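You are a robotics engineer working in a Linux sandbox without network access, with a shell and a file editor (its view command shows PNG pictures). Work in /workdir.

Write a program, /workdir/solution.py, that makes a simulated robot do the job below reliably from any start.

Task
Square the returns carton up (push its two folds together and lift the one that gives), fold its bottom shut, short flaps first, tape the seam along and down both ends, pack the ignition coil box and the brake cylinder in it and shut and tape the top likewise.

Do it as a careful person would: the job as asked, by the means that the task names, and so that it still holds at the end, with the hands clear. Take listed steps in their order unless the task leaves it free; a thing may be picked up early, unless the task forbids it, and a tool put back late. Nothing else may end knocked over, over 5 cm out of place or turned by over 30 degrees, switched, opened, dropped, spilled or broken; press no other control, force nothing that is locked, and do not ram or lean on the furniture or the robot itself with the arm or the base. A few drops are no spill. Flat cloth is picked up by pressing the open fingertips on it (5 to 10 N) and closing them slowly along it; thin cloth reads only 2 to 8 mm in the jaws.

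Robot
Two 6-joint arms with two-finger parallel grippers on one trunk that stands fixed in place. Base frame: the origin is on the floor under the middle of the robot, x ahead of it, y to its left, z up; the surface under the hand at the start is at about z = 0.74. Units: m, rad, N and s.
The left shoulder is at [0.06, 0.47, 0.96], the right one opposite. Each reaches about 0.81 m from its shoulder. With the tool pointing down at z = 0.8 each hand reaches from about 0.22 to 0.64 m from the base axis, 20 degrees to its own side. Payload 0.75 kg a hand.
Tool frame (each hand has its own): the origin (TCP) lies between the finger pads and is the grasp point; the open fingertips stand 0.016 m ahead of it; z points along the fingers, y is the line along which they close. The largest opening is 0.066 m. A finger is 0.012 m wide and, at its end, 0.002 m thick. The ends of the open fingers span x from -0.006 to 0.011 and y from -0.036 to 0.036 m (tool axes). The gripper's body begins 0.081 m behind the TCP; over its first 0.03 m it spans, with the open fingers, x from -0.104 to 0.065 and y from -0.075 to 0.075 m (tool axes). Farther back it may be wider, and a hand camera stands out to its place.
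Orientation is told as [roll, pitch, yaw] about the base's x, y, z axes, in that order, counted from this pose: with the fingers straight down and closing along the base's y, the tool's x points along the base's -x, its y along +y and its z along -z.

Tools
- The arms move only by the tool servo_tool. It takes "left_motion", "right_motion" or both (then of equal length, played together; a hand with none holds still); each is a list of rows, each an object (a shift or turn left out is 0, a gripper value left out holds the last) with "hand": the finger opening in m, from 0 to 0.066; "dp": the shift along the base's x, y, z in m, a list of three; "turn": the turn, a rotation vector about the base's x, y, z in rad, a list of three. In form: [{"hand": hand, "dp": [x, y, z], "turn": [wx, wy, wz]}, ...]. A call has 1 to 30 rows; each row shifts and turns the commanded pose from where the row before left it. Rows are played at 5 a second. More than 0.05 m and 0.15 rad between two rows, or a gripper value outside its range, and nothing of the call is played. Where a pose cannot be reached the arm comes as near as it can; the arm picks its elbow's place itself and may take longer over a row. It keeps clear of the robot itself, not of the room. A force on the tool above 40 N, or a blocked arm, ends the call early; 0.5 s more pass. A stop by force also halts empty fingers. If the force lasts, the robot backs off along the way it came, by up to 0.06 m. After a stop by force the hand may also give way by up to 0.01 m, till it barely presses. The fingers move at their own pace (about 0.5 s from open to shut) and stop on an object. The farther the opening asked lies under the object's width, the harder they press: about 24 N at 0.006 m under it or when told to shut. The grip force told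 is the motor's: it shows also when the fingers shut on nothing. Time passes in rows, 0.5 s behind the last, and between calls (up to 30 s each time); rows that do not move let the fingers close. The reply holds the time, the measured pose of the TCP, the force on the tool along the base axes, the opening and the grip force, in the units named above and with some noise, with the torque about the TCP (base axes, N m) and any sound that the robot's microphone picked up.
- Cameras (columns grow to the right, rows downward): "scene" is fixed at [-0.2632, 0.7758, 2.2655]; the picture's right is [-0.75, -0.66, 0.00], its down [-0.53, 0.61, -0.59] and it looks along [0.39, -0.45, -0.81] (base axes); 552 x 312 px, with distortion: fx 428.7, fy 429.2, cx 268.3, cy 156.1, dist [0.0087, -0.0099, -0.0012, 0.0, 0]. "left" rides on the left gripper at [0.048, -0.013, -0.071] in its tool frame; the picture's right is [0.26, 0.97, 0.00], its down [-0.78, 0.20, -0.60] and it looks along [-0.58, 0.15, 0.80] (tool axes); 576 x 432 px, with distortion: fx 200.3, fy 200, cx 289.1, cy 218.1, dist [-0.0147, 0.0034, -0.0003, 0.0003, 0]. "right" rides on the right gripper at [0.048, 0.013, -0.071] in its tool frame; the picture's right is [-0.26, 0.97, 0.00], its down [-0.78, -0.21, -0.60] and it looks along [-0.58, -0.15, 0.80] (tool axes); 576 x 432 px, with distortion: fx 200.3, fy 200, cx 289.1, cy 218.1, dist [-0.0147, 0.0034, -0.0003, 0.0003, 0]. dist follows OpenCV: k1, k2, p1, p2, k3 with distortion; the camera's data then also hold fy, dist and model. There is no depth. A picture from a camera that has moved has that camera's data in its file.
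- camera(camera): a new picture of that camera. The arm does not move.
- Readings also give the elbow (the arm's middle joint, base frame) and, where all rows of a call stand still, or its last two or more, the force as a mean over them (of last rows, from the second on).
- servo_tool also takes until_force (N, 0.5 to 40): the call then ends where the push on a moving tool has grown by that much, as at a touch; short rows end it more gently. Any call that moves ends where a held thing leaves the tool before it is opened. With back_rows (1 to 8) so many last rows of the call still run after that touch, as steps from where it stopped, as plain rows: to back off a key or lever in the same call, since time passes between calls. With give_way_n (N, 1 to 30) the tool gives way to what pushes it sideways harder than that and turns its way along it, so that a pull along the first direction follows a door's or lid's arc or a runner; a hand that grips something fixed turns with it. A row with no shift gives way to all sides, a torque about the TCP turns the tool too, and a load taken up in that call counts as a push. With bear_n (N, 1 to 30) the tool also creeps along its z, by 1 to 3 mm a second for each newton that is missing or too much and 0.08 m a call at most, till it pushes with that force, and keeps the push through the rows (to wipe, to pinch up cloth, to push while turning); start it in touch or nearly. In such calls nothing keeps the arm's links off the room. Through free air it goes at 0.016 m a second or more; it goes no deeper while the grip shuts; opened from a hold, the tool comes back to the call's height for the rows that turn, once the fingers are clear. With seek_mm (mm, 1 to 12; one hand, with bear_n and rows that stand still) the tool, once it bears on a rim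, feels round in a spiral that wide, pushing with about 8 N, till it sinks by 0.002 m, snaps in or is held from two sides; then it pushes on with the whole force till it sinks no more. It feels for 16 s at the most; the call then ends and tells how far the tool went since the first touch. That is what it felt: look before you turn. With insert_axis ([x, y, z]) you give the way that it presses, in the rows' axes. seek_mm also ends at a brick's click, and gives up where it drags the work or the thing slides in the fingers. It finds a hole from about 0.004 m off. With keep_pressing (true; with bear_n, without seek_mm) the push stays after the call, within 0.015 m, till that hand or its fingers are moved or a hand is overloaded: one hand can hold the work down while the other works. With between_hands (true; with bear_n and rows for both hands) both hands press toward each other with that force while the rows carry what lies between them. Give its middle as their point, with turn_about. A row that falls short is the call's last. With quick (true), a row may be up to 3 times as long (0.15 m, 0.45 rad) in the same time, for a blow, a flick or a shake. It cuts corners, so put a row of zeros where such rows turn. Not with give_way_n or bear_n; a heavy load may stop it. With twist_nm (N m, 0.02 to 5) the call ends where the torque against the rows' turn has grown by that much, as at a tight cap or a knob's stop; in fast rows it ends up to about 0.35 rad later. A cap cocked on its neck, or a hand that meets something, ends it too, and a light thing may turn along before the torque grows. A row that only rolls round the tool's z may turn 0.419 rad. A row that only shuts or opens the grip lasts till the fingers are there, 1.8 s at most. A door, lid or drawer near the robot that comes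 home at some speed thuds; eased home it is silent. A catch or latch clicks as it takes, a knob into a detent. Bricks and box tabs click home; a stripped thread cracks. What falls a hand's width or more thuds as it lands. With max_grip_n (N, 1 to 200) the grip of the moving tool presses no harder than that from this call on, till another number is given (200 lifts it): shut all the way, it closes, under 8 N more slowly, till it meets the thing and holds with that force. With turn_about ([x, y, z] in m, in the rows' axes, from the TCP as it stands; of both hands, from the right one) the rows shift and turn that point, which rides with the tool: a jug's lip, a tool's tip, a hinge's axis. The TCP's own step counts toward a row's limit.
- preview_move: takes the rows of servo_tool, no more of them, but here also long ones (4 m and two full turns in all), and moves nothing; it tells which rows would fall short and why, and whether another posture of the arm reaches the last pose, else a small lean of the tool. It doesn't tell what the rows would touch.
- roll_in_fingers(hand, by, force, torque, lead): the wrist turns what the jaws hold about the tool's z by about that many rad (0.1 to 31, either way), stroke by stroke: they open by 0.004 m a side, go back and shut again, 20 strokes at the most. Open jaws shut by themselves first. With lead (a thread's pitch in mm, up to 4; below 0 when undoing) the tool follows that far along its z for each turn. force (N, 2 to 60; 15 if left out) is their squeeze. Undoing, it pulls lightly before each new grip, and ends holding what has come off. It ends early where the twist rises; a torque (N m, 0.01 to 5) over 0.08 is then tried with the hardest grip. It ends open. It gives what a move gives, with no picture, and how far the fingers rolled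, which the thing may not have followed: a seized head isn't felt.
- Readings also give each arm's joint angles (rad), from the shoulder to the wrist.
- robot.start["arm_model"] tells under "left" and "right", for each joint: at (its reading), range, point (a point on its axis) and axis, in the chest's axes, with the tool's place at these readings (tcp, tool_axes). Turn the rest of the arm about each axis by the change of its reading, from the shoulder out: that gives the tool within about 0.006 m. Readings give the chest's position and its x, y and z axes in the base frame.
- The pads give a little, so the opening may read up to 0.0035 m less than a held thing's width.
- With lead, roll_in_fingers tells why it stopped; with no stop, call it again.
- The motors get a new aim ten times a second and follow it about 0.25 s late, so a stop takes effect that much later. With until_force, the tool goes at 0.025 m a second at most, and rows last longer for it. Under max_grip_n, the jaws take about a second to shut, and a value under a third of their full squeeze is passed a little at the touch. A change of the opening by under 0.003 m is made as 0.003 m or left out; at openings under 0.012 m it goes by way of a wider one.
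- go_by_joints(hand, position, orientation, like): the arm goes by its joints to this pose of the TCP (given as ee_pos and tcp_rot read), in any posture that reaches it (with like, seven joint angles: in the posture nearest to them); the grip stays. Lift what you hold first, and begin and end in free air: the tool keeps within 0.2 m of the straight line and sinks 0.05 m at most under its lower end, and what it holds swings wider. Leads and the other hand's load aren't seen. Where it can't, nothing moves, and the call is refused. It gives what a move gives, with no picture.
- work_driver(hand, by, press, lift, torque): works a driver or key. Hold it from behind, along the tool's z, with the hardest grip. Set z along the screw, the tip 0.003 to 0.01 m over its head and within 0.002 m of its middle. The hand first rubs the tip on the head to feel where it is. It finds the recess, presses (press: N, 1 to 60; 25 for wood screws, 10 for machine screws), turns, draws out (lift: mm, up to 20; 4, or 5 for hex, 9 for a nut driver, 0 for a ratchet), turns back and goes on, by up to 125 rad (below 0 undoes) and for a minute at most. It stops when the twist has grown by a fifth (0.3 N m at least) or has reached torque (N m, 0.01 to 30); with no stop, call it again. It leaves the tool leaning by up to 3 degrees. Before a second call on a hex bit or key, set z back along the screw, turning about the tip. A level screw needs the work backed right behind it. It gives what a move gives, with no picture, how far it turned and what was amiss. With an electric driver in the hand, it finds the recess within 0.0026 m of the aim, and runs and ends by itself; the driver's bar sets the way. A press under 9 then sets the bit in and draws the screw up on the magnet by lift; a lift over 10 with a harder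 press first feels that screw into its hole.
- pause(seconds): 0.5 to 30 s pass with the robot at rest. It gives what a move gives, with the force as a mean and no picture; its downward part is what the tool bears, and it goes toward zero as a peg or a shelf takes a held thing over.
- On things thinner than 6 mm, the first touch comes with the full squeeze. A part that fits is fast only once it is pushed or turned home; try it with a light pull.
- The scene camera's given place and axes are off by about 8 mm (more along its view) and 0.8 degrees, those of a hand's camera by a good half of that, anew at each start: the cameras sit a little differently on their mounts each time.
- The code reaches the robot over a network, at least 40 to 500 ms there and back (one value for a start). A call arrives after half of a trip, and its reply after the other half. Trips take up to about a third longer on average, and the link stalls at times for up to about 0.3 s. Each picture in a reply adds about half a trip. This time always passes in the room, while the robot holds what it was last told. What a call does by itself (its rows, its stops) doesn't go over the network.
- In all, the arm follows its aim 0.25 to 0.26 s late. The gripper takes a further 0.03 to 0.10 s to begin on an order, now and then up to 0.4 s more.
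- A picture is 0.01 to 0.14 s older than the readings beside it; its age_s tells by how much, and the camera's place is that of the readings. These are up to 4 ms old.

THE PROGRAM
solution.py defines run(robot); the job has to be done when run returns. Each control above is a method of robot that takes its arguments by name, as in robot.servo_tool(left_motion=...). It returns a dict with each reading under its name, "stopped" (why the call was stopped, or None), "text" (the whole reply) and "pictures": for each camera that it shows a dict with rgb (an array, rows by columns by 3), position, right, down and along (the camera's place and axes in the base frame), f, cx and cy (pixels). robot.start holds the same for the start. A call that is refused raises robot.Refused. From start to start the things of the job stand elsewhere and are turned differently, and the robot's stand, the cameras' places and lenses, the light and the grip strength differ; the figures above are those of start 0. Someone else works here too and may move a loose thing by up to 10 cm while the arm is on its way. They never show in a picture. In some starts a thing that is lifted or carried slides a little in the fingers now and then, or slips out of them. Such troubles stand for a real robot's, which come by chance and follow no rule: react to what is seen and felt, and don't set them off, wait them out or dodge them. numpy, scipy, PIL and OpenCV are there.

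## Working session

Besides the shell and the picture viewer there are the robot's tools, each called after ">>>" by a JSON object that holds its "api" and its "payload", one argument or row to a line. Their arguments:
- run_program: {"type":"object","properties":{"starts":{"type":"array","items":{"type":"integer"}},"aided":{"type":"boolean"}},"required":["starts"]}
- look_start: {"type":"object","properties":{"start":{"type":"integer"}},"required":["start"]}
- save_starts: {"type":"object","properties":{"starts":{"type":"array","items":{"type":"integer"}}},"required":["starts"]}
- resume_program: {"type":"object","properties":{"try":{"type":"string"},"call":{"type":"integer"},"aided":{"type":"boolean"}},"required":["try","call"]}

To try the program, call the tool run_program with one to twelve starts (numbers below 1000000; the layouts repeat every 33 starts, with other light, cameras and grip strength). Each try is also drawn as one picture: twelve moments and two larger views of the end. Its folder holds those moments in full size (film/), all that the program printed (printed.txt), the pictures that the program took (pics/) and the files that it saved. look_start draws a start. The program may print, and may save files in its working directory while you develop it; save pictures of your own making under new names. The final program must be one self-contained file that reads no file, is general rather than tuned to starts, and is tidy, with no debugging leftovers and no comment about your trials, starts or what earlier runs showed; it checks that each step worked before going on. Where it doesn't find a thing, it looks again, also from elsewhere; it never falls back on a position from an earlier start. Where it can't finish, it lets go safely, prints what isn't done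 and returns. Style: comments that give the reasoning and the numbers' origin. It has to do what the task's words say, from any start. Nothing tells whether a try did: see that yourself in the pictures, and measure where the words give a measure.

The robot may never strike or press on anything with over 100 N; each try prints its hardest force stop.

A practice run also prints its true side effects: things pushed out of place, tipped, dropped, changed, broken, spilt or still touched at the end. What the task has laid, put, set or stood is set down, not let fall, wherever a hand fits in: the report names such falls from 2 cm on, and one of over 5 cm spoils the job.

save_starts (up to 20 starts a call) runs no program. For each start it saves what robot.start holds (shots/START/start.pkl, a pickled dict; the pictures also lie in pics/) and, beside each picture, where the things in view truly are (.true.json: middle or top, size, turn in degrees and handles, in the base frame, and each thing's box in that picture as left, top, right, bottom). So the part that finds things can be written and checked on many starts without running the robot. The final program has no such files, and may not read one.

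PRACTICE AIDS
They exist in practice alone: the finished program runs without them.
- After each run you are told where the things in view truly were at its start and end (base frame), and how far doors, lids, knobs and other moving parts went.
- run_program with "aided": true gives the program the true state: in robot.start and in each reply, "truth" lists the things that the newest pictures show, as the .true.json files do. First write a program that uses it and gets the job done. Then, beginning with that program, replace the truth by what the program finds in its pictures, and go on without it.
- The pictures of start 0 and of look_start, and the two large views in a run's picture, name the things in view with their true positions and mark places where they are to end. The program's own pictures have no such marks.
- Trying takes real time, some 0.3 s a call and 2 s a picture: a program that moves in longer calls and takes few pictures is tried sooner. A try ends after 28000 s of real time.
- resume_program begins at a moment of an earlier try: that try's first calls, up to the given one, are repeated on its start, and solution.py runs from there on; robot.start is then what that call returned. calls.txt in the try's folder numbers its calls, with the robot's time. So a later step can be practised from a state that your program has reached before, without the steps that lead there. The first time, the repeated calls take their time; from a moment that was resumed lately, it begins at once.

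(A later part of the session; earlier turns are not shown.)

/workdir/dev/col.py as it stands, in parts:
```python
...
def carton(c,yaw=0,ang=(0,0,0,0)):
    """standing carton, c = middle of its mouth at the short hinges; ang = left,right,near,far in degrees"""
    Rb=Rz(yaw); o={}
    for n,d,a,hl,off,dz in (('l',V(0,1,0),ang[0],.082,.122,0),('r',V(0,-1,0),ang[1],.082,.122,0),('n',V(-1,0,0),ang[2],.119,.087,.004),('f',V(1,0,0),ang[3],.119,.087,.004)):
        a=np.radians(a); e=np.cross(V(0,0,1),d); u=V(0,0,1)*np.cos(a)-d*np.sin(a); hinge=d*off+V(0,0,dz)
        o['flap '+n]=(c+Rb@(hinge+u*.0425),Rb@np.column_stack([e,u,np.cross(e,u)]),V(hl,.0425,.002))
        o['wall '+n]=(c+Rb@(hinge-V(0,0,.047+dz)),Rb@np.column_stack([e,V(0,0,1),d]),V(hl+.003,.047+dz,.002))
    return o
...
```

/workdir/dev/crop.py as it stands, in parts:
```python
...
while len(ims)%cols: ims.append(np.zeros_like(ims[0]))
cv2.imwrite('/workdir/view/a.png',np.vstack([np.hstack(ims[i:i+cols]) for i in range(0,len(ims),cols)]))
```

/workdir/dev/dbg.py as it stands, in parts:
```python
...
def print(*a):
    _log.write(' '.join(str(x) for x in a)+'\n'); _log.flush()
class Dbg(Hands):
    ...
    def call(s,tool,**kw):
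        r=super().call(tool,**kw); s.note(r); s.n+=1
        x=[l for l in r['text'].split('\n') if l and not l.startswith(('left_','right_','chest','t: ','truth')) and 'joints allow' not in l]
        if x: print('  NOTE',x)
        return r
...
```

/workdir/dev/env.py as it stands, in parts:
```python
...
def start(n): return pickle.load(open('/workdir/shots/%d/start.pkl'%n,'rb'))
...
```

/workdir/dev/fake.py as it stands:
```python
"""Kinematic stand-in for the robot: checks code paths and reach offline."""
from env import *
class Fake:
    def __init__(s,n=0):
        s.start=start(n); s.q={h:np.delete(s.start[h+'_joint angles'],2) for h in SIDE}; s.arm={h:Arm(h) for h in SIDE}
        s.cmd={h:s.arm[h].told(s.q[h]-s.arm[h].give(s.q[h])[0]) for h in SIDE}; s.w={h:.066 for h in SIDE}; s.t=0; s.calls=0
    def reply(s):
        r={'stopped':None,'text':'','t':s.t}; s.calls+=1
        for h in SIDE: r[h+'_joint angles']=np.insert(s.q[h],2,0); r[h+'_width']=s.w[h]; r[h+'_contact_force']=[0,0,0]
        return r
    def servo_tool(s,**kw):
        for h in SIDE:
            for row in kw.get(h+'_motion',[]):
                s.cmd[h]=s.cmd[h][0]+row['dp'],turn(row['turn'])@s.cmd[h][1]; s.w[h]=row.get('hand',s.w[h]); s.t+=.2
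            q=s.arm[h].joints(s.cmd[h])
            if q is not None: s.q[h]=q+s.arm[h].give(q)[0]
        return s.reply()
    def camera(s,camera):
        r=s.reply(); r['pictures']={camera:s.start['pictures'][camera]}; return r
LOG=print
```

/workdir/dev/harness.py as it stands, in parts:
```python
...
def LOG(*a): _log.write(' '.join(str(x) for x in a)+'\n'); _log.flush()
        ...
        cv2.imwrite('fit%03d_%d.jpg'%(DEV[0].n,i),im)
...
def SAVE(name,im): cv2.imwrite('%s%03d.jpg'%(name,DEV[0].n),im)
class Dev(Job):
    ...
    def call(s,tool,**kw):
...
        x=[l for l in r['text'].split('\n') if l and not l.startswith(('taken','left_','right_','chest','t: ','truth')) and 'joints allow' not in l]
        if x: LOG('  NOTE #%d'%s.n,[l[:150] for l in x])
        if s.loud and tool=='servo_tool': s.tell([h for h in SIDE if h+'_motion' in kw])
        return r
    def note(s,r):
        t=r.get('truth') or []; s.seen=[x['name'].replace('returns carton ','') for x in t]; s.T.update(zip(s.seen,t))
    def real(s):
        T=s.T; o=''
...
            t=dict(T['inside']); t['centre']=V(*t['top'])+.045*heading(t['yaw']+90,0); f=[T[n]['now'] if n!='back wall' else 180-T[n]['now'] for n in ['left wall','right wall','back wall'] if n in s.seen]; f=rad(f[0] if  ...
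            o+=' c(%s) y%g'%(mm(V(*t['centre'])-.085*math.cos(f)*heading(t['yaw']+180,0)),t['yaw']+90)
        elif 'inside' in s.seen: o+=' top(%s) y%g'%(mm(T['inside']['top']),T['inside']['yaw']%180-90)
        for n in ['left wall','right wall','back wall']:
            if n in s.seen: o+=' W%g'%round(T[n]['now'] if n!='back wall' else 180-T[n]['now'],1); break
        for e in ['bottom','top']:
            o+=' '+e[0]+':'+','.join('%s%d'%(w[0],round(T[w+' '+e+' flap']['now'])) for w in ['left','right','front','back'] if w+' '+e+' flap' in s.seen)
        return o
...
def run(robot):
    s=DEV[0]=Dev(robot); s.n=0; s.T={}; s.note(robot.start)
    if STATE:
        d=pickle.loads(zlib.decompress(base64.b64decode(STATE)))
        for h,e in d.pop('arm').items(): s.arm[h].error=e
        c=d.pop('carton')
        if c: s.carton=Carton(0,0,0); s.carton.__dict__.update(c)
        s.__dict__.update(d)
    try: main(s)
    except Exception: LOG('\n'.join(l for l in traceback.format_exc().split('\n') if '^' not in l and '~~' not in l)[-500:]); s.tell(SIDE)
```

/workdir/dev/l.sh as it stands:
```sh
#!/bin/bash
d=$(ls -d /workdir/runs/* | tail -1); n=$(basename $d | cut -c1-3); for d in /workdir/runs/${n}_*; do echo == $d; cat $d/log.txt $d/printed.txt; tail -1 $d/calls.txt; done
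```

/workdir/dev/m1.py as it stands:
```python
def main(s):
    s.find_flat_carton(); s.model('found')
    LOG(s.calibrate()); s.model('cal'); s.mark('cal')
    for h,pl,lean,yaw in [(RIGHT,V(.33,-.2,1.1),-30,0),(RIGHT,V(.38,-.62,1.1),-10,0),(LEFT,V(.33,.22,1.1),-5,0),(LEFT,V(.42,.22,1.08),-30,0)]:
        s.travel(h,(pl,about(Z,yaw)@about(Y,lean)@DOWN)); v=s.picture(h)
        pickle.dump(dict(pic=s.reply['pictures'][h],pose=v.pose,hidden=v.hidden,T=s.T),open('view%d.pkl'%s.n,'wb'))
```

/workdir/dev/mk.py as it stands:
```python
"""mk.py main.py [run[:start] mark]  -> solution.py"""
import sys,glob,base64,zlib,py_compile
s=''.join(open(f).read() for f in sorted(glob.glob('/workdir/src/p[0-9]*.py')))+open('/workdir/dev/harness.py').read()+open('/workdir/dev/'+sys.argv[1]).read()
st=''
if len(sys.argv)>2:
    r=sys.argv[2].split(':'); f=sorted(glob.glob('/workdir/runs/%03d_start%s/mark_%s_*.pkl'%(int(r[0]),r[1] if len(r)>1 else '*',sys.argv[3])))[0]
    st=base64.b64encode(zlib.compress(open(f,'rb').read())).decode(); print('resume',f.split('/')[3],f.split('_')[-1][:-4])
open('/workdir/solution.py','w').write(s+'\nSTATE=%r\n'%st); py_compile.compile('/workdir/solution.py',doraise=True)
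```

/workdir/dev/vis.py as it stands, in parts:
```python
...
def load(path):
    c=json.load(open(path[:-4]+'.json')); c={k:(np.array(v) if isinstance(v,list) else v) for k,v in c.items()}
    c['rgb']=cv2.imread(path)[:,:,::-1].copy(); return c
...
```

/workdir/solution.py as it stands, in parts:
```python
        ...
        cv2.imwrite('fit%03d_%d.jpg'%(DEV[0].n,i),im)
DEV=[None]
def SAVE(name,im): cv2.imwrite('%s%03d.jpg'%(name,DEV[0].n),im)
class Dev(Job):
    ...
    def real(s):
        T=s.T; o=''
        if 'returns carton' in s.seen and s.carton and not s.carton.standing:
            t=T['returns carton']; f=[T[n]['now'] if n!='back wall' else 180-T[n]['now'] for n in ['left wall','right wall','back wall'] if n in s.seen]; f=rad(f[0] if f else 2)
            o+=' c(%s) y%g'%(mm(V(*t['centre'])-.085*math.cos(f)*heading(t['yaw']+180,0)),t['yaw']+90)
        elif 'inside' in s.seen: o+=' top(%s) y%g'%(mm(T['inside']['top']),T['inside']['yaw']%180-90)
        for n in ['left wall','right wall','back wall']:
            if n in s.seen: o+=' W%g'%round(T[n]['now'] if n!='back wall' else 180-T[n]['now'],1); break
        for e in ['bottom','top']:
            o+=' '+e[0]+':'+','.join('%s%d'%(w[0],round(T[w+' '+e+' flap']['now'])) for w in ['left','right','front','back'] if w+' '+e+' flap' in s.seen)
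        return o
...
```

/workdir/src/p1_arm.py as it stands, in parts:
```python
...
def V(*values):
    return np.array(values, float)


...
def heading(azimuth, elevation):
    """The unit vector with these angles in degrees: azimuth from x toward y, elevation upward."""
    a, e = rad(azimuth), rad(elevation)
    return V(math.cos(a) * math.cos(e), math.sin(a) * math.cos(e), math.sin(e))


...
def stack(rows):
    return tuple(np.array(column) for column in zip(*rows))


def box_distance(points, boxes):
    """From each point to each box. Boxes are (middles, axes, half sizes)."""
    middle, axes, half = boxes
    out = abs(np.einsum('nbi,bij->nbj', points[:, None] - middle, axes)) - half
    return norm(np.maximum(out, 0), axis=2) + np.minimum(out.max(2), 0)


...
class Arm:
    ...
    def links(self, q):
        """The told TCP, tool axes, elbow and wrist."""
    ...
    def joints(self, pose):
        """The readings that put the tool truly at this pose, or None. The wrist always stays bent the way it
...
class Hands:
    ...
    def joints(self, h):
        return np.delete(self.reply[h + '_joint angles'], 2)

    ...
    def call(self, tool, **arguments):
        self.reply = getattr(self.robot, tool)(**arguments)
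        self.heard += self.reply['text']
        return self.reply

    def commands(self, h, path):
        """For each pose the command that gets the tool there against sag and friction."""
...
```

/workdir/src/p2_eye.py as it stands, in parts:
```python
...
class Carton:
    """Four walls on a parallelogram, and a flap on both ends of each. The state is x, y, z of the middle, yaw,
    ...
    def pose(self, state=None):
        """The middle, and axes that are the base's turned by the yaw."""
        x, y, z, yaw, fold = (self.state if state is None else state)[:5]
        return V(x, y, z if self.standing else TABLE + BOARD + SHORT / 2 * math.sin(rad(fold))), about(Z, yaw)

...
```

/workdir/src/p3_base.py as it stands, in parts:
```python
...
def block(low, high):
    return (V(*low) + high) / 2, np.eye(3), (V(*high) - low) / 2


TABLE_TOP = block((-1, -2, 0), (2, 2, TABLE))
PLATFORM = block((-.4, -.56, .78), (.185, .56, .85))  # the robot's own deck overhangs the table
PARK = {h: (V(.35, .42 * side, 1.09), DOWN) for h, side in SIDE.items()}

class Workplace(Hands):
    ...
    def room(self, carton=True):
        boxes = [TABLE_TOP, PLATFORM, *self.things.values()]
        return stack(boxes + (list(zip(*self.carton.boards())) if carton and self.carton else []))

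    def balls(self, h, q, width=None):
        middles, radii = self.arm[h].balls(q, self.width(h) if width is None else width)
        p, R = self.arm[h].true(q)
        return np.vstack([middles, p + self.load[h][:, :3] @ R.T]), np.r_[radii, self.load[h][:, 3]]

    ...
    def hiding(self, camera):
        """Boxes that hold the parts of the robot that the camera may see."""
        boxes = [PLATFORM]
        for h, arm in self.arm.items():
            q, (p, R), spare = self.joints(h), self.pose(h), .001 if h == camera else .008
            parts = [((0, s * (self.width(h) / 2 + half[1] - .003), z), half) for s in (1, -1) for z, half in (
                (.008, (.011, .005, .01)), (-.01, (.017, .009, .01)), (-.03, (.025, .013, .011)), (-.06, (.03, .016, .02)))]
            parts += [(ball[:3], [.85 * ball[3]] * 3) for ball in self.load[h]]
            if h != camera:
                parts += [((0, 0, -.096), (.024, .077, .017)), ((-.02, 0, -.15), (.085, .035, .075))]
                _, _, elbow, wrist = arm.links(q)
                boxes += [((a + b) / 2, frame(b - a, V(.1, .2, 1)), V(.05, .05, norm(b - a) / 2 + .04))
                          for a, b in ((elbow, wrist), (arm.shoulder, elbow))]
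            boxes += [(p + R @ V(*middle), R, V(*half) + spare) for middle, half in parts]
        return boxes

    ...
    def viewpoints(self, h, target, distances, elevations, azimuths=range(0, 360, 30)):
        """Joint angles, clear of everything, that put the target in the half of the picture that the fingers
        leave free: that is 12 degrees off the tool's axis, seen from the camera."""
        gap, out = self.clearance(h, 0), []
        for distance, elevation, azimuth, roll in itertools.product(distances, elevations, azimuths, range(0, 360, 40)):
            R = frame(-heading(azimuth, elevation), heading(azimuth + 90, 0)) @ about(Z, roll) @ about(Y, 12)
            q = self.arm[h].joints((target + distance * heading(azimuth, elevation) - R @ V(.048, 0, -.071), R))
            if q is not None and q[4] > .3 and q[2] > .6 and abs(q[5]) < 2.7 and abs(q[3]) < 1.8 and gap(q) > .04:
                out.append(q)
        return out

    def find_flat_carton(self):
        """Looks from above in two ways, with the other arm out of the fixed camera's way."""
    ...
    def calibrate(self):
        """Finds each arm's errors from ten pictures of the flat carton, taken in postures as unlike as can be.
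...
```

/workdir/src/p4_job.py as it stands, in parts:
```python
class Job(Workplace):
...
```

```bash
cd /workdir/dev; ./l.sh | cut -c1-420
```

```text
== /workdir/runs/060_start0
  NOTE #3 ['taken']
Traceback (most recent call last):
  File "solution.py", line 737, in run
    try: main(s)
         ~~~~^^^
  File "solution.py", line 740, in main
    s.find_flat_carton(); s.model('found')
    ~~~~~~~~~~~~~~~~~~^^
  File "solution.py", line 640, in find_flat_carton
    views = [self.picture('scene')]
             ~~~~~~~~~~~~^^^^^^^^^
  File "solution.py", line 617, in picture
    view.hidden = self.hiding(camera)
                  ~~~~~~~~~~~^^^^^^^^
  File "solution.py", line 603, in hiding
    q, (p, R), spare = self.joints(h), self.pose(h), .001 if h == camera else .008
                       ~~~~~~~~~~~^^^
  File "solution.py", line 184, in joints
    return np.delete(self.reply[h + '_joint angles'], 2)
                     ~~~~~~~~~~^^^^^^^^^^^^^^^^^^^^^
KeyError: 'left_joint angles'

Traceback (most recent call last):
  File "solution.py", line 737, in run
    try: main(s)
         ~~~~^^^
  File "solution.py", line 740, in main
    s.find_flat_carton(); s.model('found')
    ~~~~~~~~~~~~~~~~~~^^
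  File "solution.py", line 640, in find_flat_carton
    views = [self.picture('scene')]
             ~~~~~~~~~~~~^^^^^^^^^
  File "solution.py", line 617, in picture
    view.hidden = self.hiding(camera)
                  ~~~~~~~~~~~^^^^^^^^
  File "solution.py", line 603, in hiding
    q, (p, R), spare = self.joints(h), self.pose(h), .001 if h == camera else .008
                       ~~~~~~~~~~~^^^
  File "solution.py", line 184, in joints
    return np.delete(self.reply[h + '_joint angles'], 2)
                     ~~~~~~~~~~^^^^^^^^^^^^^^^^^^^^^
KeyError: 'left_joint angles'

During handling of the above exception, another exception occurred:

Traceback (most recent call last):
  File "solution.py", line 738, in run
    except Exception: LOG(traceback.format_exc()[-900:]); s.tell(SIDE)
                                                          ~~~~~~^^^^^^
  File "solution.py", line 720, in tell
    o='#%d t%.0f %s'%(s.n,s.reply['t'],tag)
                          ~~~~~~~^^^^^
KeyError: 't'
3 4.9 s camera
== /workdir/runs/060_start16
  NOTE #3 ['taken']
Traceback (most recent call last):
  File "solution.py", line 737, in run
    try: main(s)
         ~~~~^^^
  File "solution.py", line 740, in main
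    s.find_flat_carton(); s.model('found')
    ~~~~~~~~~~~~~~~~~~^^
  File "solution.py", line 640, in find_flat_carton
    views = [self.picture('scene')]
             ~~~~~~~~~~~~^^^^^^^^^
  File "solution.py", line 617, in picture
    view.hidden = self.hiding(camera)
                  ~~~~~~~~~~~^^^^^^^^
  File "solution.py", line 603, in hiding
    q, (p, R), spare = self.joints(h), self.pose(h), .001 if h == camera else .008
                       ~~~~~~~~~~~^^^
  File "solution.py", line 184, in joints
    return np.delete(self.reply[h + '_joint angles'], 2)
                     ~~~~~~~~~~^^^^^^^^^^^^^^^^^^^^^
KeyError: 'left_joint angles'

Traceback (most recent call last):
  File "solution.py", line 737, in run
    try: main(s)
         ~~~~^^^
  File "solution.py", line 740, in main
    s.find_flat_carton(); s.model('found')
    ~~~~~~~~~~~~~~~~~~^^
  File "solution.py", line 640, in find_flat_carton
    views = [self.picture('scene')]
             ~~~~~~~~~~~~^^^^^^^^^
  File "solution.py", line 617, in picture
    view.hidden = self.hiding(camera)
                  ~~~~~~~~~~~^^^^^^^^
  File "solution.py", line 603, in hiding
    q, (p, R), spare = self.joints(h), self.pose(h), .001 if h == camera else .008
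                       ~~~~~~~~~~~^^^
  File "solution.py", line 184, in joints
    return np.delete(self.reply[h + '_joint angles'], 2)
                     ~~~~~~~~~~^^^^^^^^^^^^^^^^^^^^^
KeyError: 'left_joint angles'

During handling of the above exception, another exception occurred:

Traceback (most recent call last):
  File "solution.py", line 738, in run
    except Exception: LOG(traceback.format_exc()[-900:]); s.tell(SIDE)
                                                          ~~~~~~^^^^^^
  File "solution.py", line 720, in tell
    o='#%d t%.0f %s'%(s.n,s.reply['t'],tag)
                          ~~~~~~~^^^^^
KeyError: 't'
3 4.5 s camera
== /workdir/runs/060_start23
  NOTE #3 ['taken']
Traceback (most recent call last):
  File "solution.py", line 737, in run
    try: main(s)
         ~~~~^^^
  File "solution.py", line 740, in main
    s.find_flat_carton(); s.model('found')
    ~~~~~~~~~~~~~~~~~~^^
  File "solution.py", line 640, in find_flat_carton
    views = [self.picture('scene')]
             ~~~~~~~~~~~~^^^^^^^^^
  File "solution.py", line 617, in picture
    view.hidden = self.hiding(camera)
                  ~~~~~~~~~~~^^^^^^^^
  File "solution.py", line 603, in hiding
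    q, (p, R), spare = self.joints(h), self.pose(h), .001 if h == camera else .008
                       ~~~~~~~~~~~^^^
  File "solution.py", line 184, in joints
    return np.delete(self.reply[h + '_joint angles'], 2)
                     ~~~~~~~~~~^^^^^^^^^^^^^^^^^^^^^
KeyError: 'left_joint angles'

Traceback (most recent call last):
  File "solution.py", line 737, in run
    try: main(s)
         ~~~~^^^
  File "solution.py", line 740, in main
    s.find_flat_carton(); s.model('found')
    ~~~~~~~~~~~~~~~~~~^^
  File "solution.py", line 640, in find_flat_carton
    views = [self.picture('scene')]
             ~~~~~~~~~~~~^^^^^^^^^
  File "solution.py", line 617, in picture
    view.hidden = self.hiding(camera)
                  ~~~~~~~~~~~^^^^^^^^
  File "solution.py", line 603, in hiding
    q, (p, R), spare = self.joints(h), self.pose(h), .001 if h == camera else .008
                       ~~~~~~~~~~~^^^
  File "solution.py", line 184, in joints
    return np.delete(self.reply[h + '_joint angles'], 2)
                     ~~~~~~~~~~^^^^^^^^^^^^^^^^^^^^^
KeyError: 'left_joint angles'

During handling of the above exception, another exception occurred:

Traceback (most recent call last):
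  File "solution.py", line 738, in run
    except Exception: LOG(traceback.format_exc()[-900:]); s.tell(SIDE)
                                                          ~~~~~~^^^^^^
  File "solution.py", line 720, in tell
    o='#%d t%.0f %s'%(s.n,s.reply['t'],tag)
                          ~~~~~~~^^^^^
KeyError: 't'
3 5.7 s camera
== /workdir/runs/060_start24
  NOTE #3 ['taken']
Traceback (most recent call last):
  File "solution.py", line 737, in run
    try: main(s)
         ~~~~^^^
  File "solution.py", line 740, in main
    s.find_flat_carton(); s.model('found')
    ~~~~~~~~~~~~~~~~~~^^
  File "solution.py", line 640, in find_flat_carton
    views = [self.picture('scene')]
             ~~~~~~~~~~~~^^^^^^^^^
  File "solution.py", line 617, in picture
    view.hidden = self.hiding(camera)
                  ~~~~~~~~~~~^^^^^^^^
  File "solution.py", line 603, in hiding
    q, (p, R), spare = self.joints(h), self.pose(h), .001 if h == camera else .008
                       ~~~~~~~~~~~^^^
  File "solution.py", line 184, in joints
    return np.delete(self.reply[h + '_joint angles'], 2)
                     ~~~~~~~~~~^^^^^^^^^^^^^^^^^^^^^
KeyError: 'left_joint angles'

Traceback (most recent call last):
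  File "solution.py", line 737, in run
    try: main(s)
         ~~~~^^^
  File "solution.py", line 740, in main
    s.find_flat_carton(); s.model('found')
    ~~~~~~~~~~~~~~~~~~^^
  File "solution.py", line 640, in find_flat_carton
    views = [self.picture('scene')]
             ~~~~~~~~~~~~^^^^^^^^^
  File "solution.py", line 617, in picture
    view.hidden = self.hiding(camera)
                  ~~~~~~~~~~~^^^^^^^^
  File "solution.py", line 603, in hiding
    q, (p, R), spare = self.joints(h), self.pose(h), .001 if h == camera else .008
                       ~~~~~~~~~~~^^^
  File "solution.py", line 184, in joints
    return np.delete(self.reply[h + '_joint angles'], 2)
                     ~~~~~~~~~~^^^^^^^^^^^^^^^^^^^^^
KeyError: 'left_joint angles'

During handling of the above exception, another exception occurred:

Traceback (most recent call last):
  File "solution.py", line 738, in run
    except Exception: LOG(traceback.format_exc()[-900:]); s.tell(SIDE)
                                                          ~~~~~~^^^^^^
  File "solution.py", line 720, in tell
    o='#%d t%.0f %s'%(s.n,s.reply['t'],tag)
                          ~~~~~~~^^^^^
KeyError: 't'
3 4.8 s camera
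== /workdir/runs/060_start27
  NOTE #3 ['taken']
Traceback (most recent call last):
  File "solution.py", line 737, in run
    try: main(s)
         ~~~~^^^
  File "solution.py", line 740, in main
    s.find_flat_carton(); s.model('found')
    ~~~~~~~~~~~~~~~~~~^^
  File "solution.py", line 640, in find_flat_carton
    views = [self.picture('scene')]
             ~~~~~~~~~~~~^^^^^^^^^
  File "solution.py", line 617, in picture
    view.hidden = self.hiding(camera)
                  ~~~~~~~~~~~^^^^^^^^
  File "solution.py", line 603, in hiding
    q, (p, R), spare = self.joints(h), self.pose(h), .001 if h == camera else .008
                       ~~~~~~~~~~~^^^
  File "solution.py", line 184, in joints
    return np.delete(self.reply[h + '_joint angles'], 2)
                     ~~~~~~~~~~^^^^^^^^^^^^^^^^^^^^^
KeyError: 'left_joint angles'

Traceback (most recent call last):
  File "solution.py", line 737, in run
    try: main(s)
         ~~~~^^^
  File "solution.py", line 740, in main
    s.find_flat_carton(); s.model('found')
    ~~~~~~~~~~~~~~~~~~^^
  File "solution.py", line 640, in find_flat_carton
    views = [self.picture('scene')]
             ~~~~~~~~~~~~^^^^^^^^^
  File "solution.py", line 617, in picture
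    view.hidden = self.hiding(camera)
                  ~~~~~~~~~~~^^^^^^^^
  File "solution.py", line 603, in hiding
    q, (p, R), spare = self.joints(h), self.pose(h), .001 if h == camera else .008
                       ~~~~~~~~~~~^^^
  File "solution.py", line 184, in joints
    return np.delete(self.reply[h + '_joint angles'], 2)
                     ~~~~~~~~~~^^^^^^^^^^^^^^^^^^^^^
KeyError: 'left_joint angles'

During handling of the above exception, another exception occurred:

Traceback (most recent call last):
  File "solution.py", line 738, in run
    except Exception: LOG(traceback.format_exc()[-900:]); s.tell(SIDE)
                                                          ~~~~~~^^^^^^
  File "solution.py", line 720, in tell
    o='#%d t%.0f %s'%(s.n,s.reply['t'],tag)
                          ~~~~~~~^^^^^
KeyError: 't'
3 5.5 s camera
== /workdir/runs/060_start3
  NOTE #3 ['taken']
Traceback (most recent call last):
  File "solution.py", line 737, in run
    try: main(s)
         ~~~~^^^
  File "solution.py", line 740, in main
    s.find_flat_carton(); s.model('found')
    ~~~~~~~~~~~~~~~~~~^^
  File "solution.py", line 640, in find_flat_carton
    views = [self.picture('scene')]
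             ~~~~~~~~~~~~^^^^^^^^^
  File "solution.py", line 617, in picture
    view.hidden = self.hiding(camera)
                  ~~~~~~~~~~~^^^^^^^^
  File "solution.py", line 603, in hiding
    q, (p, R), spare = self.joints(h), self.pose(h), .001 if h == camera else .008
                       ~~~~~~~~~~~^^^
  File "solution.py", line 184, in joints
    return np.delete(self.reply[h + '_joint angles'], 2)
                     ~~~~~~~~~~^^^^^^^^^^^^^^^^^^^^^
KeyError: 'left_joint angles'

Traceback (most recent call last):
  File "solution.py", line 737, in run
    try: main(s)
         ~~~~^^^
  File "solution.py", line 740, in main
    s.find_flat_carton(); s.model('found')
    ~~~~~~~~~~~~~~~~~~^^
  File "solution.py", line 640, in find_flat_carton
    views = [self.picture('scene')]
             ~~~~~~~~~~~~^^^^^^^^^
  File "solution.py", line 617, in picture
    view.hidden = self.hiding(camera)
                  ~~~~~~~~~~~^^^^^^^^
  File "solution.py", line 603, in hiding
    q, (p, R), spare = self.joints(h), self.pose(h), .001 if h == camera else .008
                       ~~~~~~~~~~~^^^
  File "solution.py", line 184, in joints
    return np.delete(self.reply[h + '_joint angles'], 2)
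                     ~~~~~~~~~~^^^^^^^^^^^^^^^^^^^^^
KeyError: 'left_joint angles'

During handling of the above exception, another exception occurred:

Traceback (most recent call last):
  File "solution.py", line 738, in run
    except Exception: LOG(traceback.format_exc()[-900:]); s.tell(SIDE)
                                                          ~~~~~~^^^^^^
  File "solution.py", line 720, in tell
    o='#%d t%.0f %s'%(s.n,s.reply['t'],tag)
                          ~~~~~~~^^^^^
KeyError: 't'
3 5.1 s camera
```

```bash
cd /workdir/src; python3 - <<'EOF'
s=open('p1_arm.py').read()
s=s.replace("""        self.reply = getattr(self.robot, tool)(**arguments)
        self.heard += self.reply['text']
        return self.reply
""","""        reply = getattr(self.robot, tool)(**arguments)
        if tool != 'camera':  # a picture comes without readings
            self.reply, self.heard = reply, self.heard + reply['text']
        return reply
""")
open('p1_arm.py','w').write(s)
s=open('../dev/harness.py').read()
s=s.replace("if l and not l.startswith(('left_',","if l and not l.startswith(('taken','left_',")
s=s.replace("r=super().call(tool,**kw); s.n+=1; s.note(r)","r=super().call(tool,**kw); s.n+=1; s.note(r); DEV[1]=r").replace("DEV=[None]","DEV=[None,None]")
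s=s.replace("""        if 'returns carton' in s.seen and s.carton and not s.carton.standing:
            t=T['returns carton']; f=""","""        if 'inside' in s.seen and s.carton and not s.carton.standing:
            t=dict(T['inside']); t['centre']=V(*t['top'])+.045*heading(t['yaw']+90,0); f=""")
s=s.replace("LOG(traceback.format_exc()[-900:])","LOG('\\n'.join(l for l in traceback.format_exc().split('\\n') if '^' not in l and '~~' not in l)[-500:])")
open('../dev/harness.py','w').write(s)
s=open('../dev/m1.py').read()
s=s.replace("s.reply['pictures'][h]","DEV[1]['pictures'][h]")
open('../dev/m1.py','w').write(s)
EOF
cd ../dev; python3 mk.py m1.py; cat > l.sh <<'EOF'
#!/bin/bash
# l.sh [lines] : tail of the logs of the last run
d=$(ls -d /workdir/runs/* | tail -1); n=$(basename $d | cut -c1-3); for d in /workdir/runs/${n}_*; do echo == $(basename $d); cat $d/log.txt $d/printed.txt | tail -${1:-60} | cut -c1-${2:-260}; done
EOF
```

```text
(no output)
```

>>> {"api": "run_program", "payload": {
  "starts": [0],
  "aided": true
}}

```text
start 0: the program ran to its end; ended at 42 s after 22 calls; force stops 0; side effects: none; picture: runs/061_start0/film.png
truly, at the start (base frame, m): returns carton middle [0.352, -0.065, 0.742], turned -90.0 degrees; ignition coil box middle [0.461, 0.373, 0.767], turned -166.0 degrees; returns carton inside top [0.307, -0.065, 0.828], turned -90.0 degrees; brake cylinder middle [0.409, 0.245, 0.763], turned 80.0 degrees; returns carton left wall middle [0.352, -0.03, 0.749], turned to 2.0 degrees (shut 90.0, open 0.0); returns carton left bottom flap middle [0.262, -0.03, 0.749], turned to 0.0 degrees (shut 90.0, open 0.0); returns carton front bottom flap middle [0.258, -0.065, 0.742], turned to 0.0 degrees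 (shut 90.0, open 0.0); returns carton left top flap middle [0.442, -0.03, 0.749], turned to 0.0 degrees (shut 90.0, open 0.0); returns carton front top flap middle [0.446, -0.065, 0.742], turned to 0.0 degrees (shut 90.0, open 0.0); returns carton back wall middle [0.352, -0.235, 0.752], turned to 178.0 degrees (shut 90.0, open 0.0); returns carton back bottom flap middle [0.258, -0.235, 0.752], turned to 0.0 degrees (shut 90.0, open 0.0); returns carton back top flap middle [0.446, -0.235, 0.752], turned to 0.0 degrees (shut 90.0, open 0.0); carton leaflet middle [0.682, -0.15, 0.873], turned -90.0 degrees
truly, at the end (base frame, m): returns carton middle [0.352, -0.065, 0.742], turned -90.0 degrees; ignition coil box middle [0.461, 0.373, 0.767], turned -166.0 degrees; returns carton inside top [0.307, -0.065, 0.828], turned -90.0 degrees; brake cylinder middle [0.409, 0.245, 0.763], turned 80.0 degrees; returns carton back bottom flap middle [0.258, -0.235, 0.752], turned to 0.0 degrees (shut 90.0, open 0.0); returns carton back wall middle [0.352, -0.235, 0.752], turned to 178.0 degrees (shut 90.0, open 0.0); returns carton front bottom flap middle [0.258, -0.065, 0.742], turned to 0.0 degrees (shut 90.0, open 0.0); returns carton back top flap middle [0.446, -0.235, 0.752], turned to 0.0 degrees (shut 90.0, open 0.0); returns carton left bottom flap middle [0.262, -0.03, 0.749], turned to 0.0 degrees (shut 90.0, open 0.0); returns carton left wall middle [0.352, -0.03, 0.749], turned to 2.0 degrees (shut 90.0, open 0.0); returns carton front top flap middle [0.446, -0.065, 0.742], turned to 0.0 degrees (shut 90.0, open 0.0); returns carton left top flap middle [0.442, -0.03, 0.749], turned to 0.0 degrees (shut 90.0, open 0.0)
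truly, parts that move: returns carton left wall turns from 90 (shut) to 0 (open) degrees: 2 at the start, 2 to 2 on the way, 2 at the end; returns carton left bottom flap turns from 90 (shut) to 0 (open) degrees: 0 at the start, 0 to 0 on the way, 0 at the end; returns carton front bottom flap turns from 90 (shut) to 0 (open) degrees: 0 at the start, 0 to 0 on the way, 0 at the end; returns carton left top flap turns from 90 (shut) to 0 (open) degrees: 0 at the start, 0 to 0 on the way, 0 at the end; returns carton front top flap turns from 90 (shut) to 0 (open) degrees: 0 at the start, 0 to 0 on the way, 0 at the end; returns carton back wall turns from 90 (shut) to 0 (open) degrees: 178 at the start, 178 to 178 on the way, 178 at the end; returns carton back bottom flap turns from 90 (shut) to 0 (open) degrees: 0 at the start, 0 to 0 on the way, 0 at the end; returns carton back top flap turns from 90 (shut) to 0 (open) degrees: 0 at the start, 0 to 0 on the way, 0 at the end
```

```bash
cd /workdir/dev; ./l.sh 10 500
```

```text
== 061_start0
  File "solution.py", line 660, in calibrate
    self.travel(h, self.arm[h].true(q))
  File "solution.py", line 596, in travel
    return self.play({h: [arm.true(q) for q in path + [goal]]},
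                     grip=None if width is None else {h: width}, free=True)
  File "solution.py", line 244, in play
    raise Trouble(f"a move was cut short ({reply['stopped'] or 'out of reach'})")
<run_path>.Trouble: a move was cut short (out of reach)

#22 t42  L(348,422,1087) e-2,2,-3 F1,0,0 w0 R(210,-286,933) e0,0,0 F0,4,1 w0 c(352,-150,828) y0 W2 b:l0,f0,b0 t:l0,f0,b0
```

```bash
cd /workdir/dev; head -6 ../runs/061_start0/log.txt | cut -c1-400; tail -3 ../runs/061_start0/calls.txt; grep -h "as far as the arm can" ../runs/*/log.txt | cut -c1-420 | head -5
```

```text
   model found c(371,-175,747) y0.0 W2.0 [0 0 0 0 0 0 0 0] | true c(352,-150,828) y0 W2 b:l0,f0,b0 t:l0,f0,b0
  NOTE #22 ["right hand out of reach, approached as far as the arm can: row 8 (row 8: the arm would meet the robot's body; short by 0.007 m and 0.035 rad)"]

    LOG(s.calibrate()); s.model('cal'); s.mark('cal')
  File "solution.py", line 660, in calibrate
    self.travel(h, self.arm[h].true(q))
20 39.4 s servo_tool
21 39.5 s camera
22 41.8 s servo_tool
right hand out of reach, approached as far as the arm can: row 3 (row 3: joint 6 at its end (1 is at the shoulder); short by 0.005 m and 0.017 rad)
right hand out of reach, approached as far as the arm can: row 3 (row 3: joint 6 at its end (1 is at the shoulder); short by 0.006 m and 0.017 rad)
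NOTE ['right hand out of reach, approached as far as the arm can: row 3 (row 3: the arm is stretched; short by 0.005 m and 0.0 rad)', "left joints allow a turn about the tool's z of: [5.585, -0.349]", "right joints allow a turn about the tool's z of: [0.524, -5.411]"]
right hand out of reach, approached as far as the arm can: row 3 (row 3: the arm is stretched; short by 0.005 m and 0.0 rad)
  NOTE #22 ["right hand out of reach, approached as far as the arm can: row 8 (row 8: the arm would meet the robot's body; short by 0.007 m and 0.035 rad)"]
```

```bash
cd /workdir/dev; cat > pics.py <<'EOF'
import sys,glob,cv2,numpy as np
# pics.py run[:start] cols width pattern.. -> view/a.png
r=sys.argv[1].split(':'); ds=sorted(glob.glob('/workdir/runs/%03d_start%s'%(int(r[0]),r[1] if len(r)>1 else '*')))
cols,w=int(sys.argv[2]),int(sys.argv[3]); ims=[]
for d in ds:
  for p in sys.argv[4:]:
    for f in sorted(glob.glob(d+'/'+p+'*.jpg')+glob.glob(d+'/pics/'+p+'*.png')+(glob.glob(d+'/'+p+'*') if '/' in p else [])):
        a=cv2.imread(f)
        if 'scene' in f and d.endswith('start0'): a=a[60:240,180:420]
        a=cv2.resize(a,(w,w*3//4),interpolation=cv2.INTER_CUBIC if a.shape[1]<w else cv2.INTER_AREA)
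        cv2.putText(a,(d.split('start')[1]+':' if len(ds)>1 else '')+f.split('/')[-1][:-4],(4,14),0,.5,(0,255,255),1); ims.append(a)
while len(ims)%cols: ims.append(np.zeros_like(ims[0]))
cv2.imwrite('/workdir/view/a.png',np.vstack([np.hstack(ims[i:i+cols]) for i in range(0,len(ims),cols)]))
EOF
ls ../runs/061_start0/pics/*.png | xargs -n1 basename | tr '\n' ' '; python3 pics.py 61 5 300 00[1-9] 01
```

```text
000_left.png 000_right.png 000_scene.png 003_scene.png 005_right.png 007_right.png 010_right.png 012_right.png 015_right.png 017_right.png 020_right.png 023_right.png 025_right.png 
```

View /workdir/view/a.png

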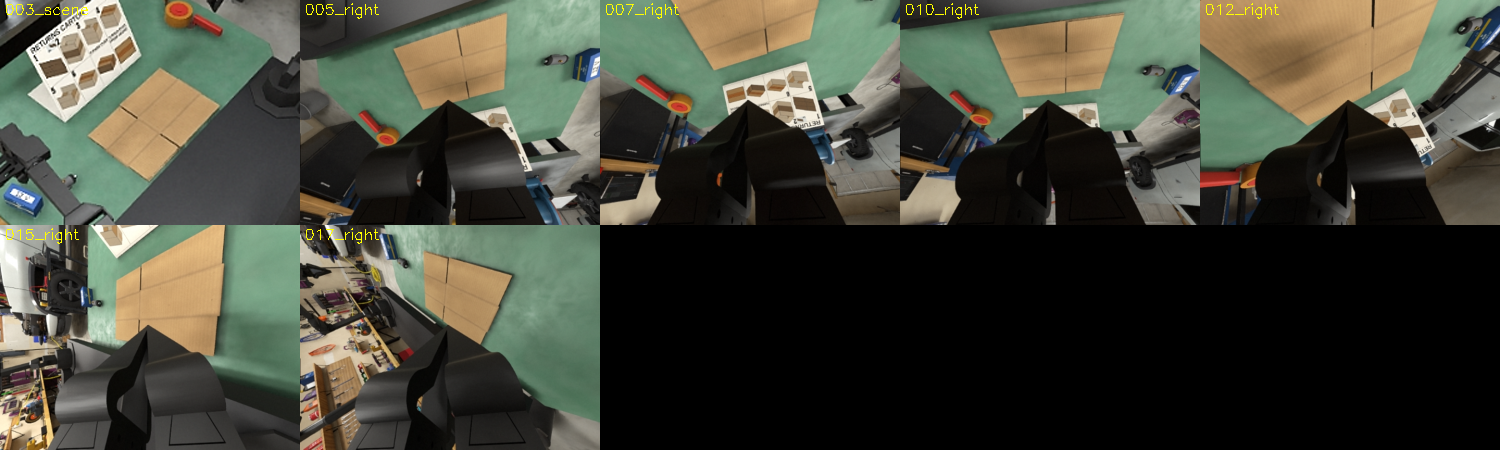

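```bash
cd /workdir/dev; cat > a.py <<'EOF'
from fake import *
f=Fake(0); j=Job(f); j.find_flat_carton(); j.carton=Carton(.371,-.175,0)
tr=j.travel
def t2(h,pose,*a):
    q=j.arm[h].joints(pose); m,r=j.balls(h,q); d=box_distance(m,stack([PLATFORM]))[:,0]-r
    print(h,np.round(pose[0],3),np.round(q,2),'wrist',np.round(j.arm[h].links(q)[3],2),'elbow',np.round(j.arm[h].links(q)[2],2),'gap %.3f'%d.min(),d.argmin()); tr(h,pose,*a)
j.travel=t2; j.calibrate()
EOF
python3 a.py | head -11; python3 -c "
import pickle; s=pickle.load(open('../shots/0/start.pkl','rb')); print(s['text'][:600])"
```

```text
right [ 0.22  -0.169  1.098] [ 1.24 -0.11  1.6  -0.28  1.6   1.06] wrist [ 0.16 -0.16  1.29] elbow [ 0.07 -0.45  1.26] gap 0.235 0
right [ 0.287 -0.242  0.907] [ 0.82 -0.25  2.51 -0.16  0.34  0.92] wrist [ 0.21 -0.31  1.08] elbow [ 0.05 -0.48  1.27] gap 0.098 17
right [ 0.251 -0.333  0.934] [ 0.25 -0.77  2.88  1.11  0.5   2.41] wrist [ 0.15 -0.45  1.06] elbow [-0.1  -0.51  1.22] gap 0.085 16
right [ 0.247 -0.422  1.011] [-0.66 -0.6   2.54  0.87  1.55  0.68] wrist [ 0.19 -0.57  1.13] elbow [-0.03 -0.4   1.24] gap 0.151 16
right [ 0.47  -0.412  1.03 ] [-0.17  0.32  1.42  0.7   1.7   2.51] wrist [ 0.5  -0.55  1.18] elbow [ 0.21 -0.5   1.23] gap 0.314 16
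right [ 0.482 -0.378  1.051] [ 0.    0.38  1.17  0.49  1.81 -2.19] wrist [ 0.53 -0.47  1.22] elbow [ 0.23 -0.47  1.22] gap 0.324 23
right [ 0.312 -0.176  0.931] [ 1.    0.05  1.99 -0.34  0.91 -2.68] wrist [ 0.25 -0.18  1.12] elbow [ 0.1  -0.41  1.26] gap 0.136 6
right [ 0.204 -0.29   0.929] [ 1.36 -0.76  2.92 -1.27  0.57 -1.89] wrist [ 0.08 -0.39  1.05] elbow [ 0.03 -0.63  1.22] gap 0.065 16
right [ 0.216 -0.379  1.03 ] [-0.04 -1.12  2.59  0.56  1.14 -2.67] wrist [ 0.11 -0.47  1.18] elbow [-0.18 -0.46  1.14] gap 0.170 0
right [ 0.25  -0.026  0.941] [ 1.42  0.8   0.93 -0.68  1.89 -2.03] wrist [0.15 0.08 1.08] elbow [ 0.1  -0.22  1.13] gap 0.097 6
right [ 0.35 -0.42  1.09] [ 0.17 -0.21  1.7   0.    1.65  0.17] wrist [ 0.35 -0.42  1.29] elbow [ 0.06 -0.47  1.27] gap 0.277 0
t: 0.0
left_ee_pos: [0.3347, 0.2503, 1.0469]
left_tcp_rot: [0.007, 0.011, 0.0]
left_contact_force: [0.2, -0.2, -0.1]
left_torque: [0.0, -0.01, 0.02]
left_width: 0.066
left_grasp_force: 0.1
left_joint angles: [0.674, -0.016, 0.0, 1.635, 0.002, 1.536, 0.674]
left_elbow: [0.103, 0.436, 1.261]
right_ee_pos: [0.3451, -0.0704, 1.0104]
right_tcp_rot: [-0.016, 0.011, 0.004]
right_contact_force: [0.1, 0.0, -0.8]
right_torque: [0.03, -0.01, 0.02]
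right_width: 0.066
right_grasp_force: 0.0
right_joint angles: [0.951, 0.496, 0.0, 1.026, 0.0, 1.637, 0.946]
right_elbow: [0.1729, -0.3108, 1.1961]
chest positiTraceback (most recent call last):
  File "/workdir/dev/a.py", line 7, in <module>
    j.travel=t2; j.calibrate()
                 ~~~~~~~~~~~^^
  File "/workdir/src/p3_base.py", line 147, in calibrate
    LOG('calib', [(int(h.sum()), len(h)) for h in hits], x[:3], *np.round(x[3:].reshape(2, -1) * 1000).astype(int))
    ^^^
NameError: name 'LOG' is not defined. Did you mean: 'LONG'?
```

```bash
cd /workdir/src; python3 - <<'EOF'
s=open('p3_base.py').read()
s=s.replace("PARK = {","POSTS = [block((0, y - .06, .85), (.12, y + .06, 1)) for y in (.47, -.47)]  # the arms' feet\nPARK = {")
s=s.replace("boxes = [TABLE_TOP, PLATFORM, *self","boxes = [TABLE_TOP, PLATFORM, *POSTS, *self").replace("boxes = [PLATFORM]\n","boxes = [PLATFORM, *POSTS]\n")
s=s.replace("q[4] > .3 and q[2] > .6 and","q[4] > .3 and .6 < q[2] < 2.6 and q[1] > -.8 and")
open('p3_base.py','w').write(s)
s=open('../dev/env.py').read()
s=s.replace("LAST=[]","LAST=[]\ndef LOG(*a): print(*a)\ndef SAVE(n,im): cv2.imwrite('/workdir/view/%s.png'%n,im)")
open('../dev/env.py','w').write(s)
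EOF
cd ../dev; python3 mk.py m1.py
```

```text
(no output)
```

>>> {"api": "run_program", "payload": {
  "starts": [0],
  "aided": true
}}

```text
start 0: the program ran to its end; ended at 114 s after 60 calls; force stops 0; side effects: none; picture: runs/062_start0/film.png
truly, at the start (base frame, m): returns carton middle [0.352, -0.065, 0.742], turned -90.0 degrees; ignition coil box middle [0.461, 0.373, 0.767], turned -166.0 degrees; returns carton inside top [0.307, -0.065, 0.828], turned -90.0 degrees; brake cylinder middle [0.409, 0.245, 0.763], turned 80.0 degrees; returns carton left wall middle [0.352, -0.03, 0.749], turned to 2.0 degrees (shut 90.0, open 0.0); returns carton left bottom flap middle [0.262, -0.03, 0.749], turned to 0.0 degrees (shut 90.0, open 0.0); returns carton front bottom flap middle [0.258, -0.065, 0.742], turned to 0.0 degrees (shut 90.0, open 0.0); returns carton left top flap middle [0.442, -0.03, 0.749], turned to 0.0 degrees (shut 90.0, open 0.0); returns carton front top flap middle [0.446, -0.065, 0.742], turned to 0.0 degrees (shut 90.0, open 0.0); returns carton back wall middle [0.352, -0.235, 0.752], turned to 178.0 degrees (shut 90.0, open 0.0); returns carton back bottom flap middle [0.258, -0.235, 0.752], turned to 0.0 degrees (shut 90.0, open 0.0); returns carton back top flap middle [0.446, -0.235, 0.752], turned to 0.0 degrees (shut 90.0, open 0.0); carton leaflet middle [0.682, -0.15, 0.873], turned -90.0 degrees
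truly, at the end (base frame, m): ignition coil box middle [0.461, 0.373, 0.767], turned -166.0 degrees; returns carton inside top [0.307, -0.065, 0.828], turned -90.0 degrees; brake cylinder middle [0.409, 0.245, 0.763], turned 80.0 degrees; red tape gun middle [0.565, -0.625, 0.769], turned 0.0 degrees; returns carton left top flap middle [0.442, -0.03, 0.749], turned to 0.0 degrees (shut 90.0, open 0.0); returns carton left wall middle [0.352, -0.03, 0.749], turned to 2.0 degrees (shut 90.0, open 0.0); returns carton left bottom flap middle [0.262, -0.03, 0.749], turned to 0.0 degrees (shut 90.0, open 0.0)
truly, parts that move: returns carton left wall turns from 90 (shut) to 0 (open) degrees: 2 at the start, 2 to 2 on the way, 2 at the end; returns carton left bottom flap turns from 90 (shut) to 0 (open) degrees: 0 at the start, 0 to 0 on the way, 0 at the end; returns carton front bottom flap turns from 90 (shut) to 0 (open) degrees: 0 at the start, 0 to 0 on the way, 0 at the end; returns carton left top flap turns from 90 (shut) to 0 (open) degrees: 0 at the start, 0 to 0 on the way, 0 at the end; returns carton front top flap turns from 90 (shut) to 0 (open) degrees: 0 at the start, 0 to 0 on the way, 0 at the end; returns carton back wall turns from 90 (shut) to 0 (open) degrees: 178 at the start, 178 to 178 on the way, 178 at the end; returns carton back bottom flap turns from 90 (shut) to 0 (open) degrees: 0 at the start, 0 to 0 on the way, 0 at the end; returns carton back top flap turns from 90 (shut) to 0 (open) degrees: 0 at the start, 0 to 0 on the way, 0 at the end
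```

```bash
cd /workdir/dev; ./l.sh 10 500
```

```text
== 062_start0
   model found c(368,-169,747) y0.0 W2.0 [0 0 0 0 0 0 0 0] | true c(352,-150,828) y0 W2 b:l0,f0,b0 t:l0,f0,b0
calib [(116, 118), (41, 52), (80, 97), (86, 91), (80, 95), (56, 64), (71, 81), (67, 72), (68, 79), (61, 74), (66, 74), (35, 36), (17, 17), (49, 53), (37, 44), (79, 90), (67, 81), (36, 39), (42, 49), (46, 53)] [ 0.3545 -0.1501  0.1916] [-15  -3   6  36   4 -25   2   3   2  -4   0   3  -7   0   5   1  -1   1] [ -2  -4 -12  33 -10   3  -1  -3  -1  -1   4   0   6   2   2   2  -2   0]
True
   model cal c(354,-150,747) y0.2 W2.0 [0 0 0 0 0 0 0 0] | true c(352,-150,828) y0 W2 b:r0,b0 t:b0
== mark cal 52 t100 cpu5
```

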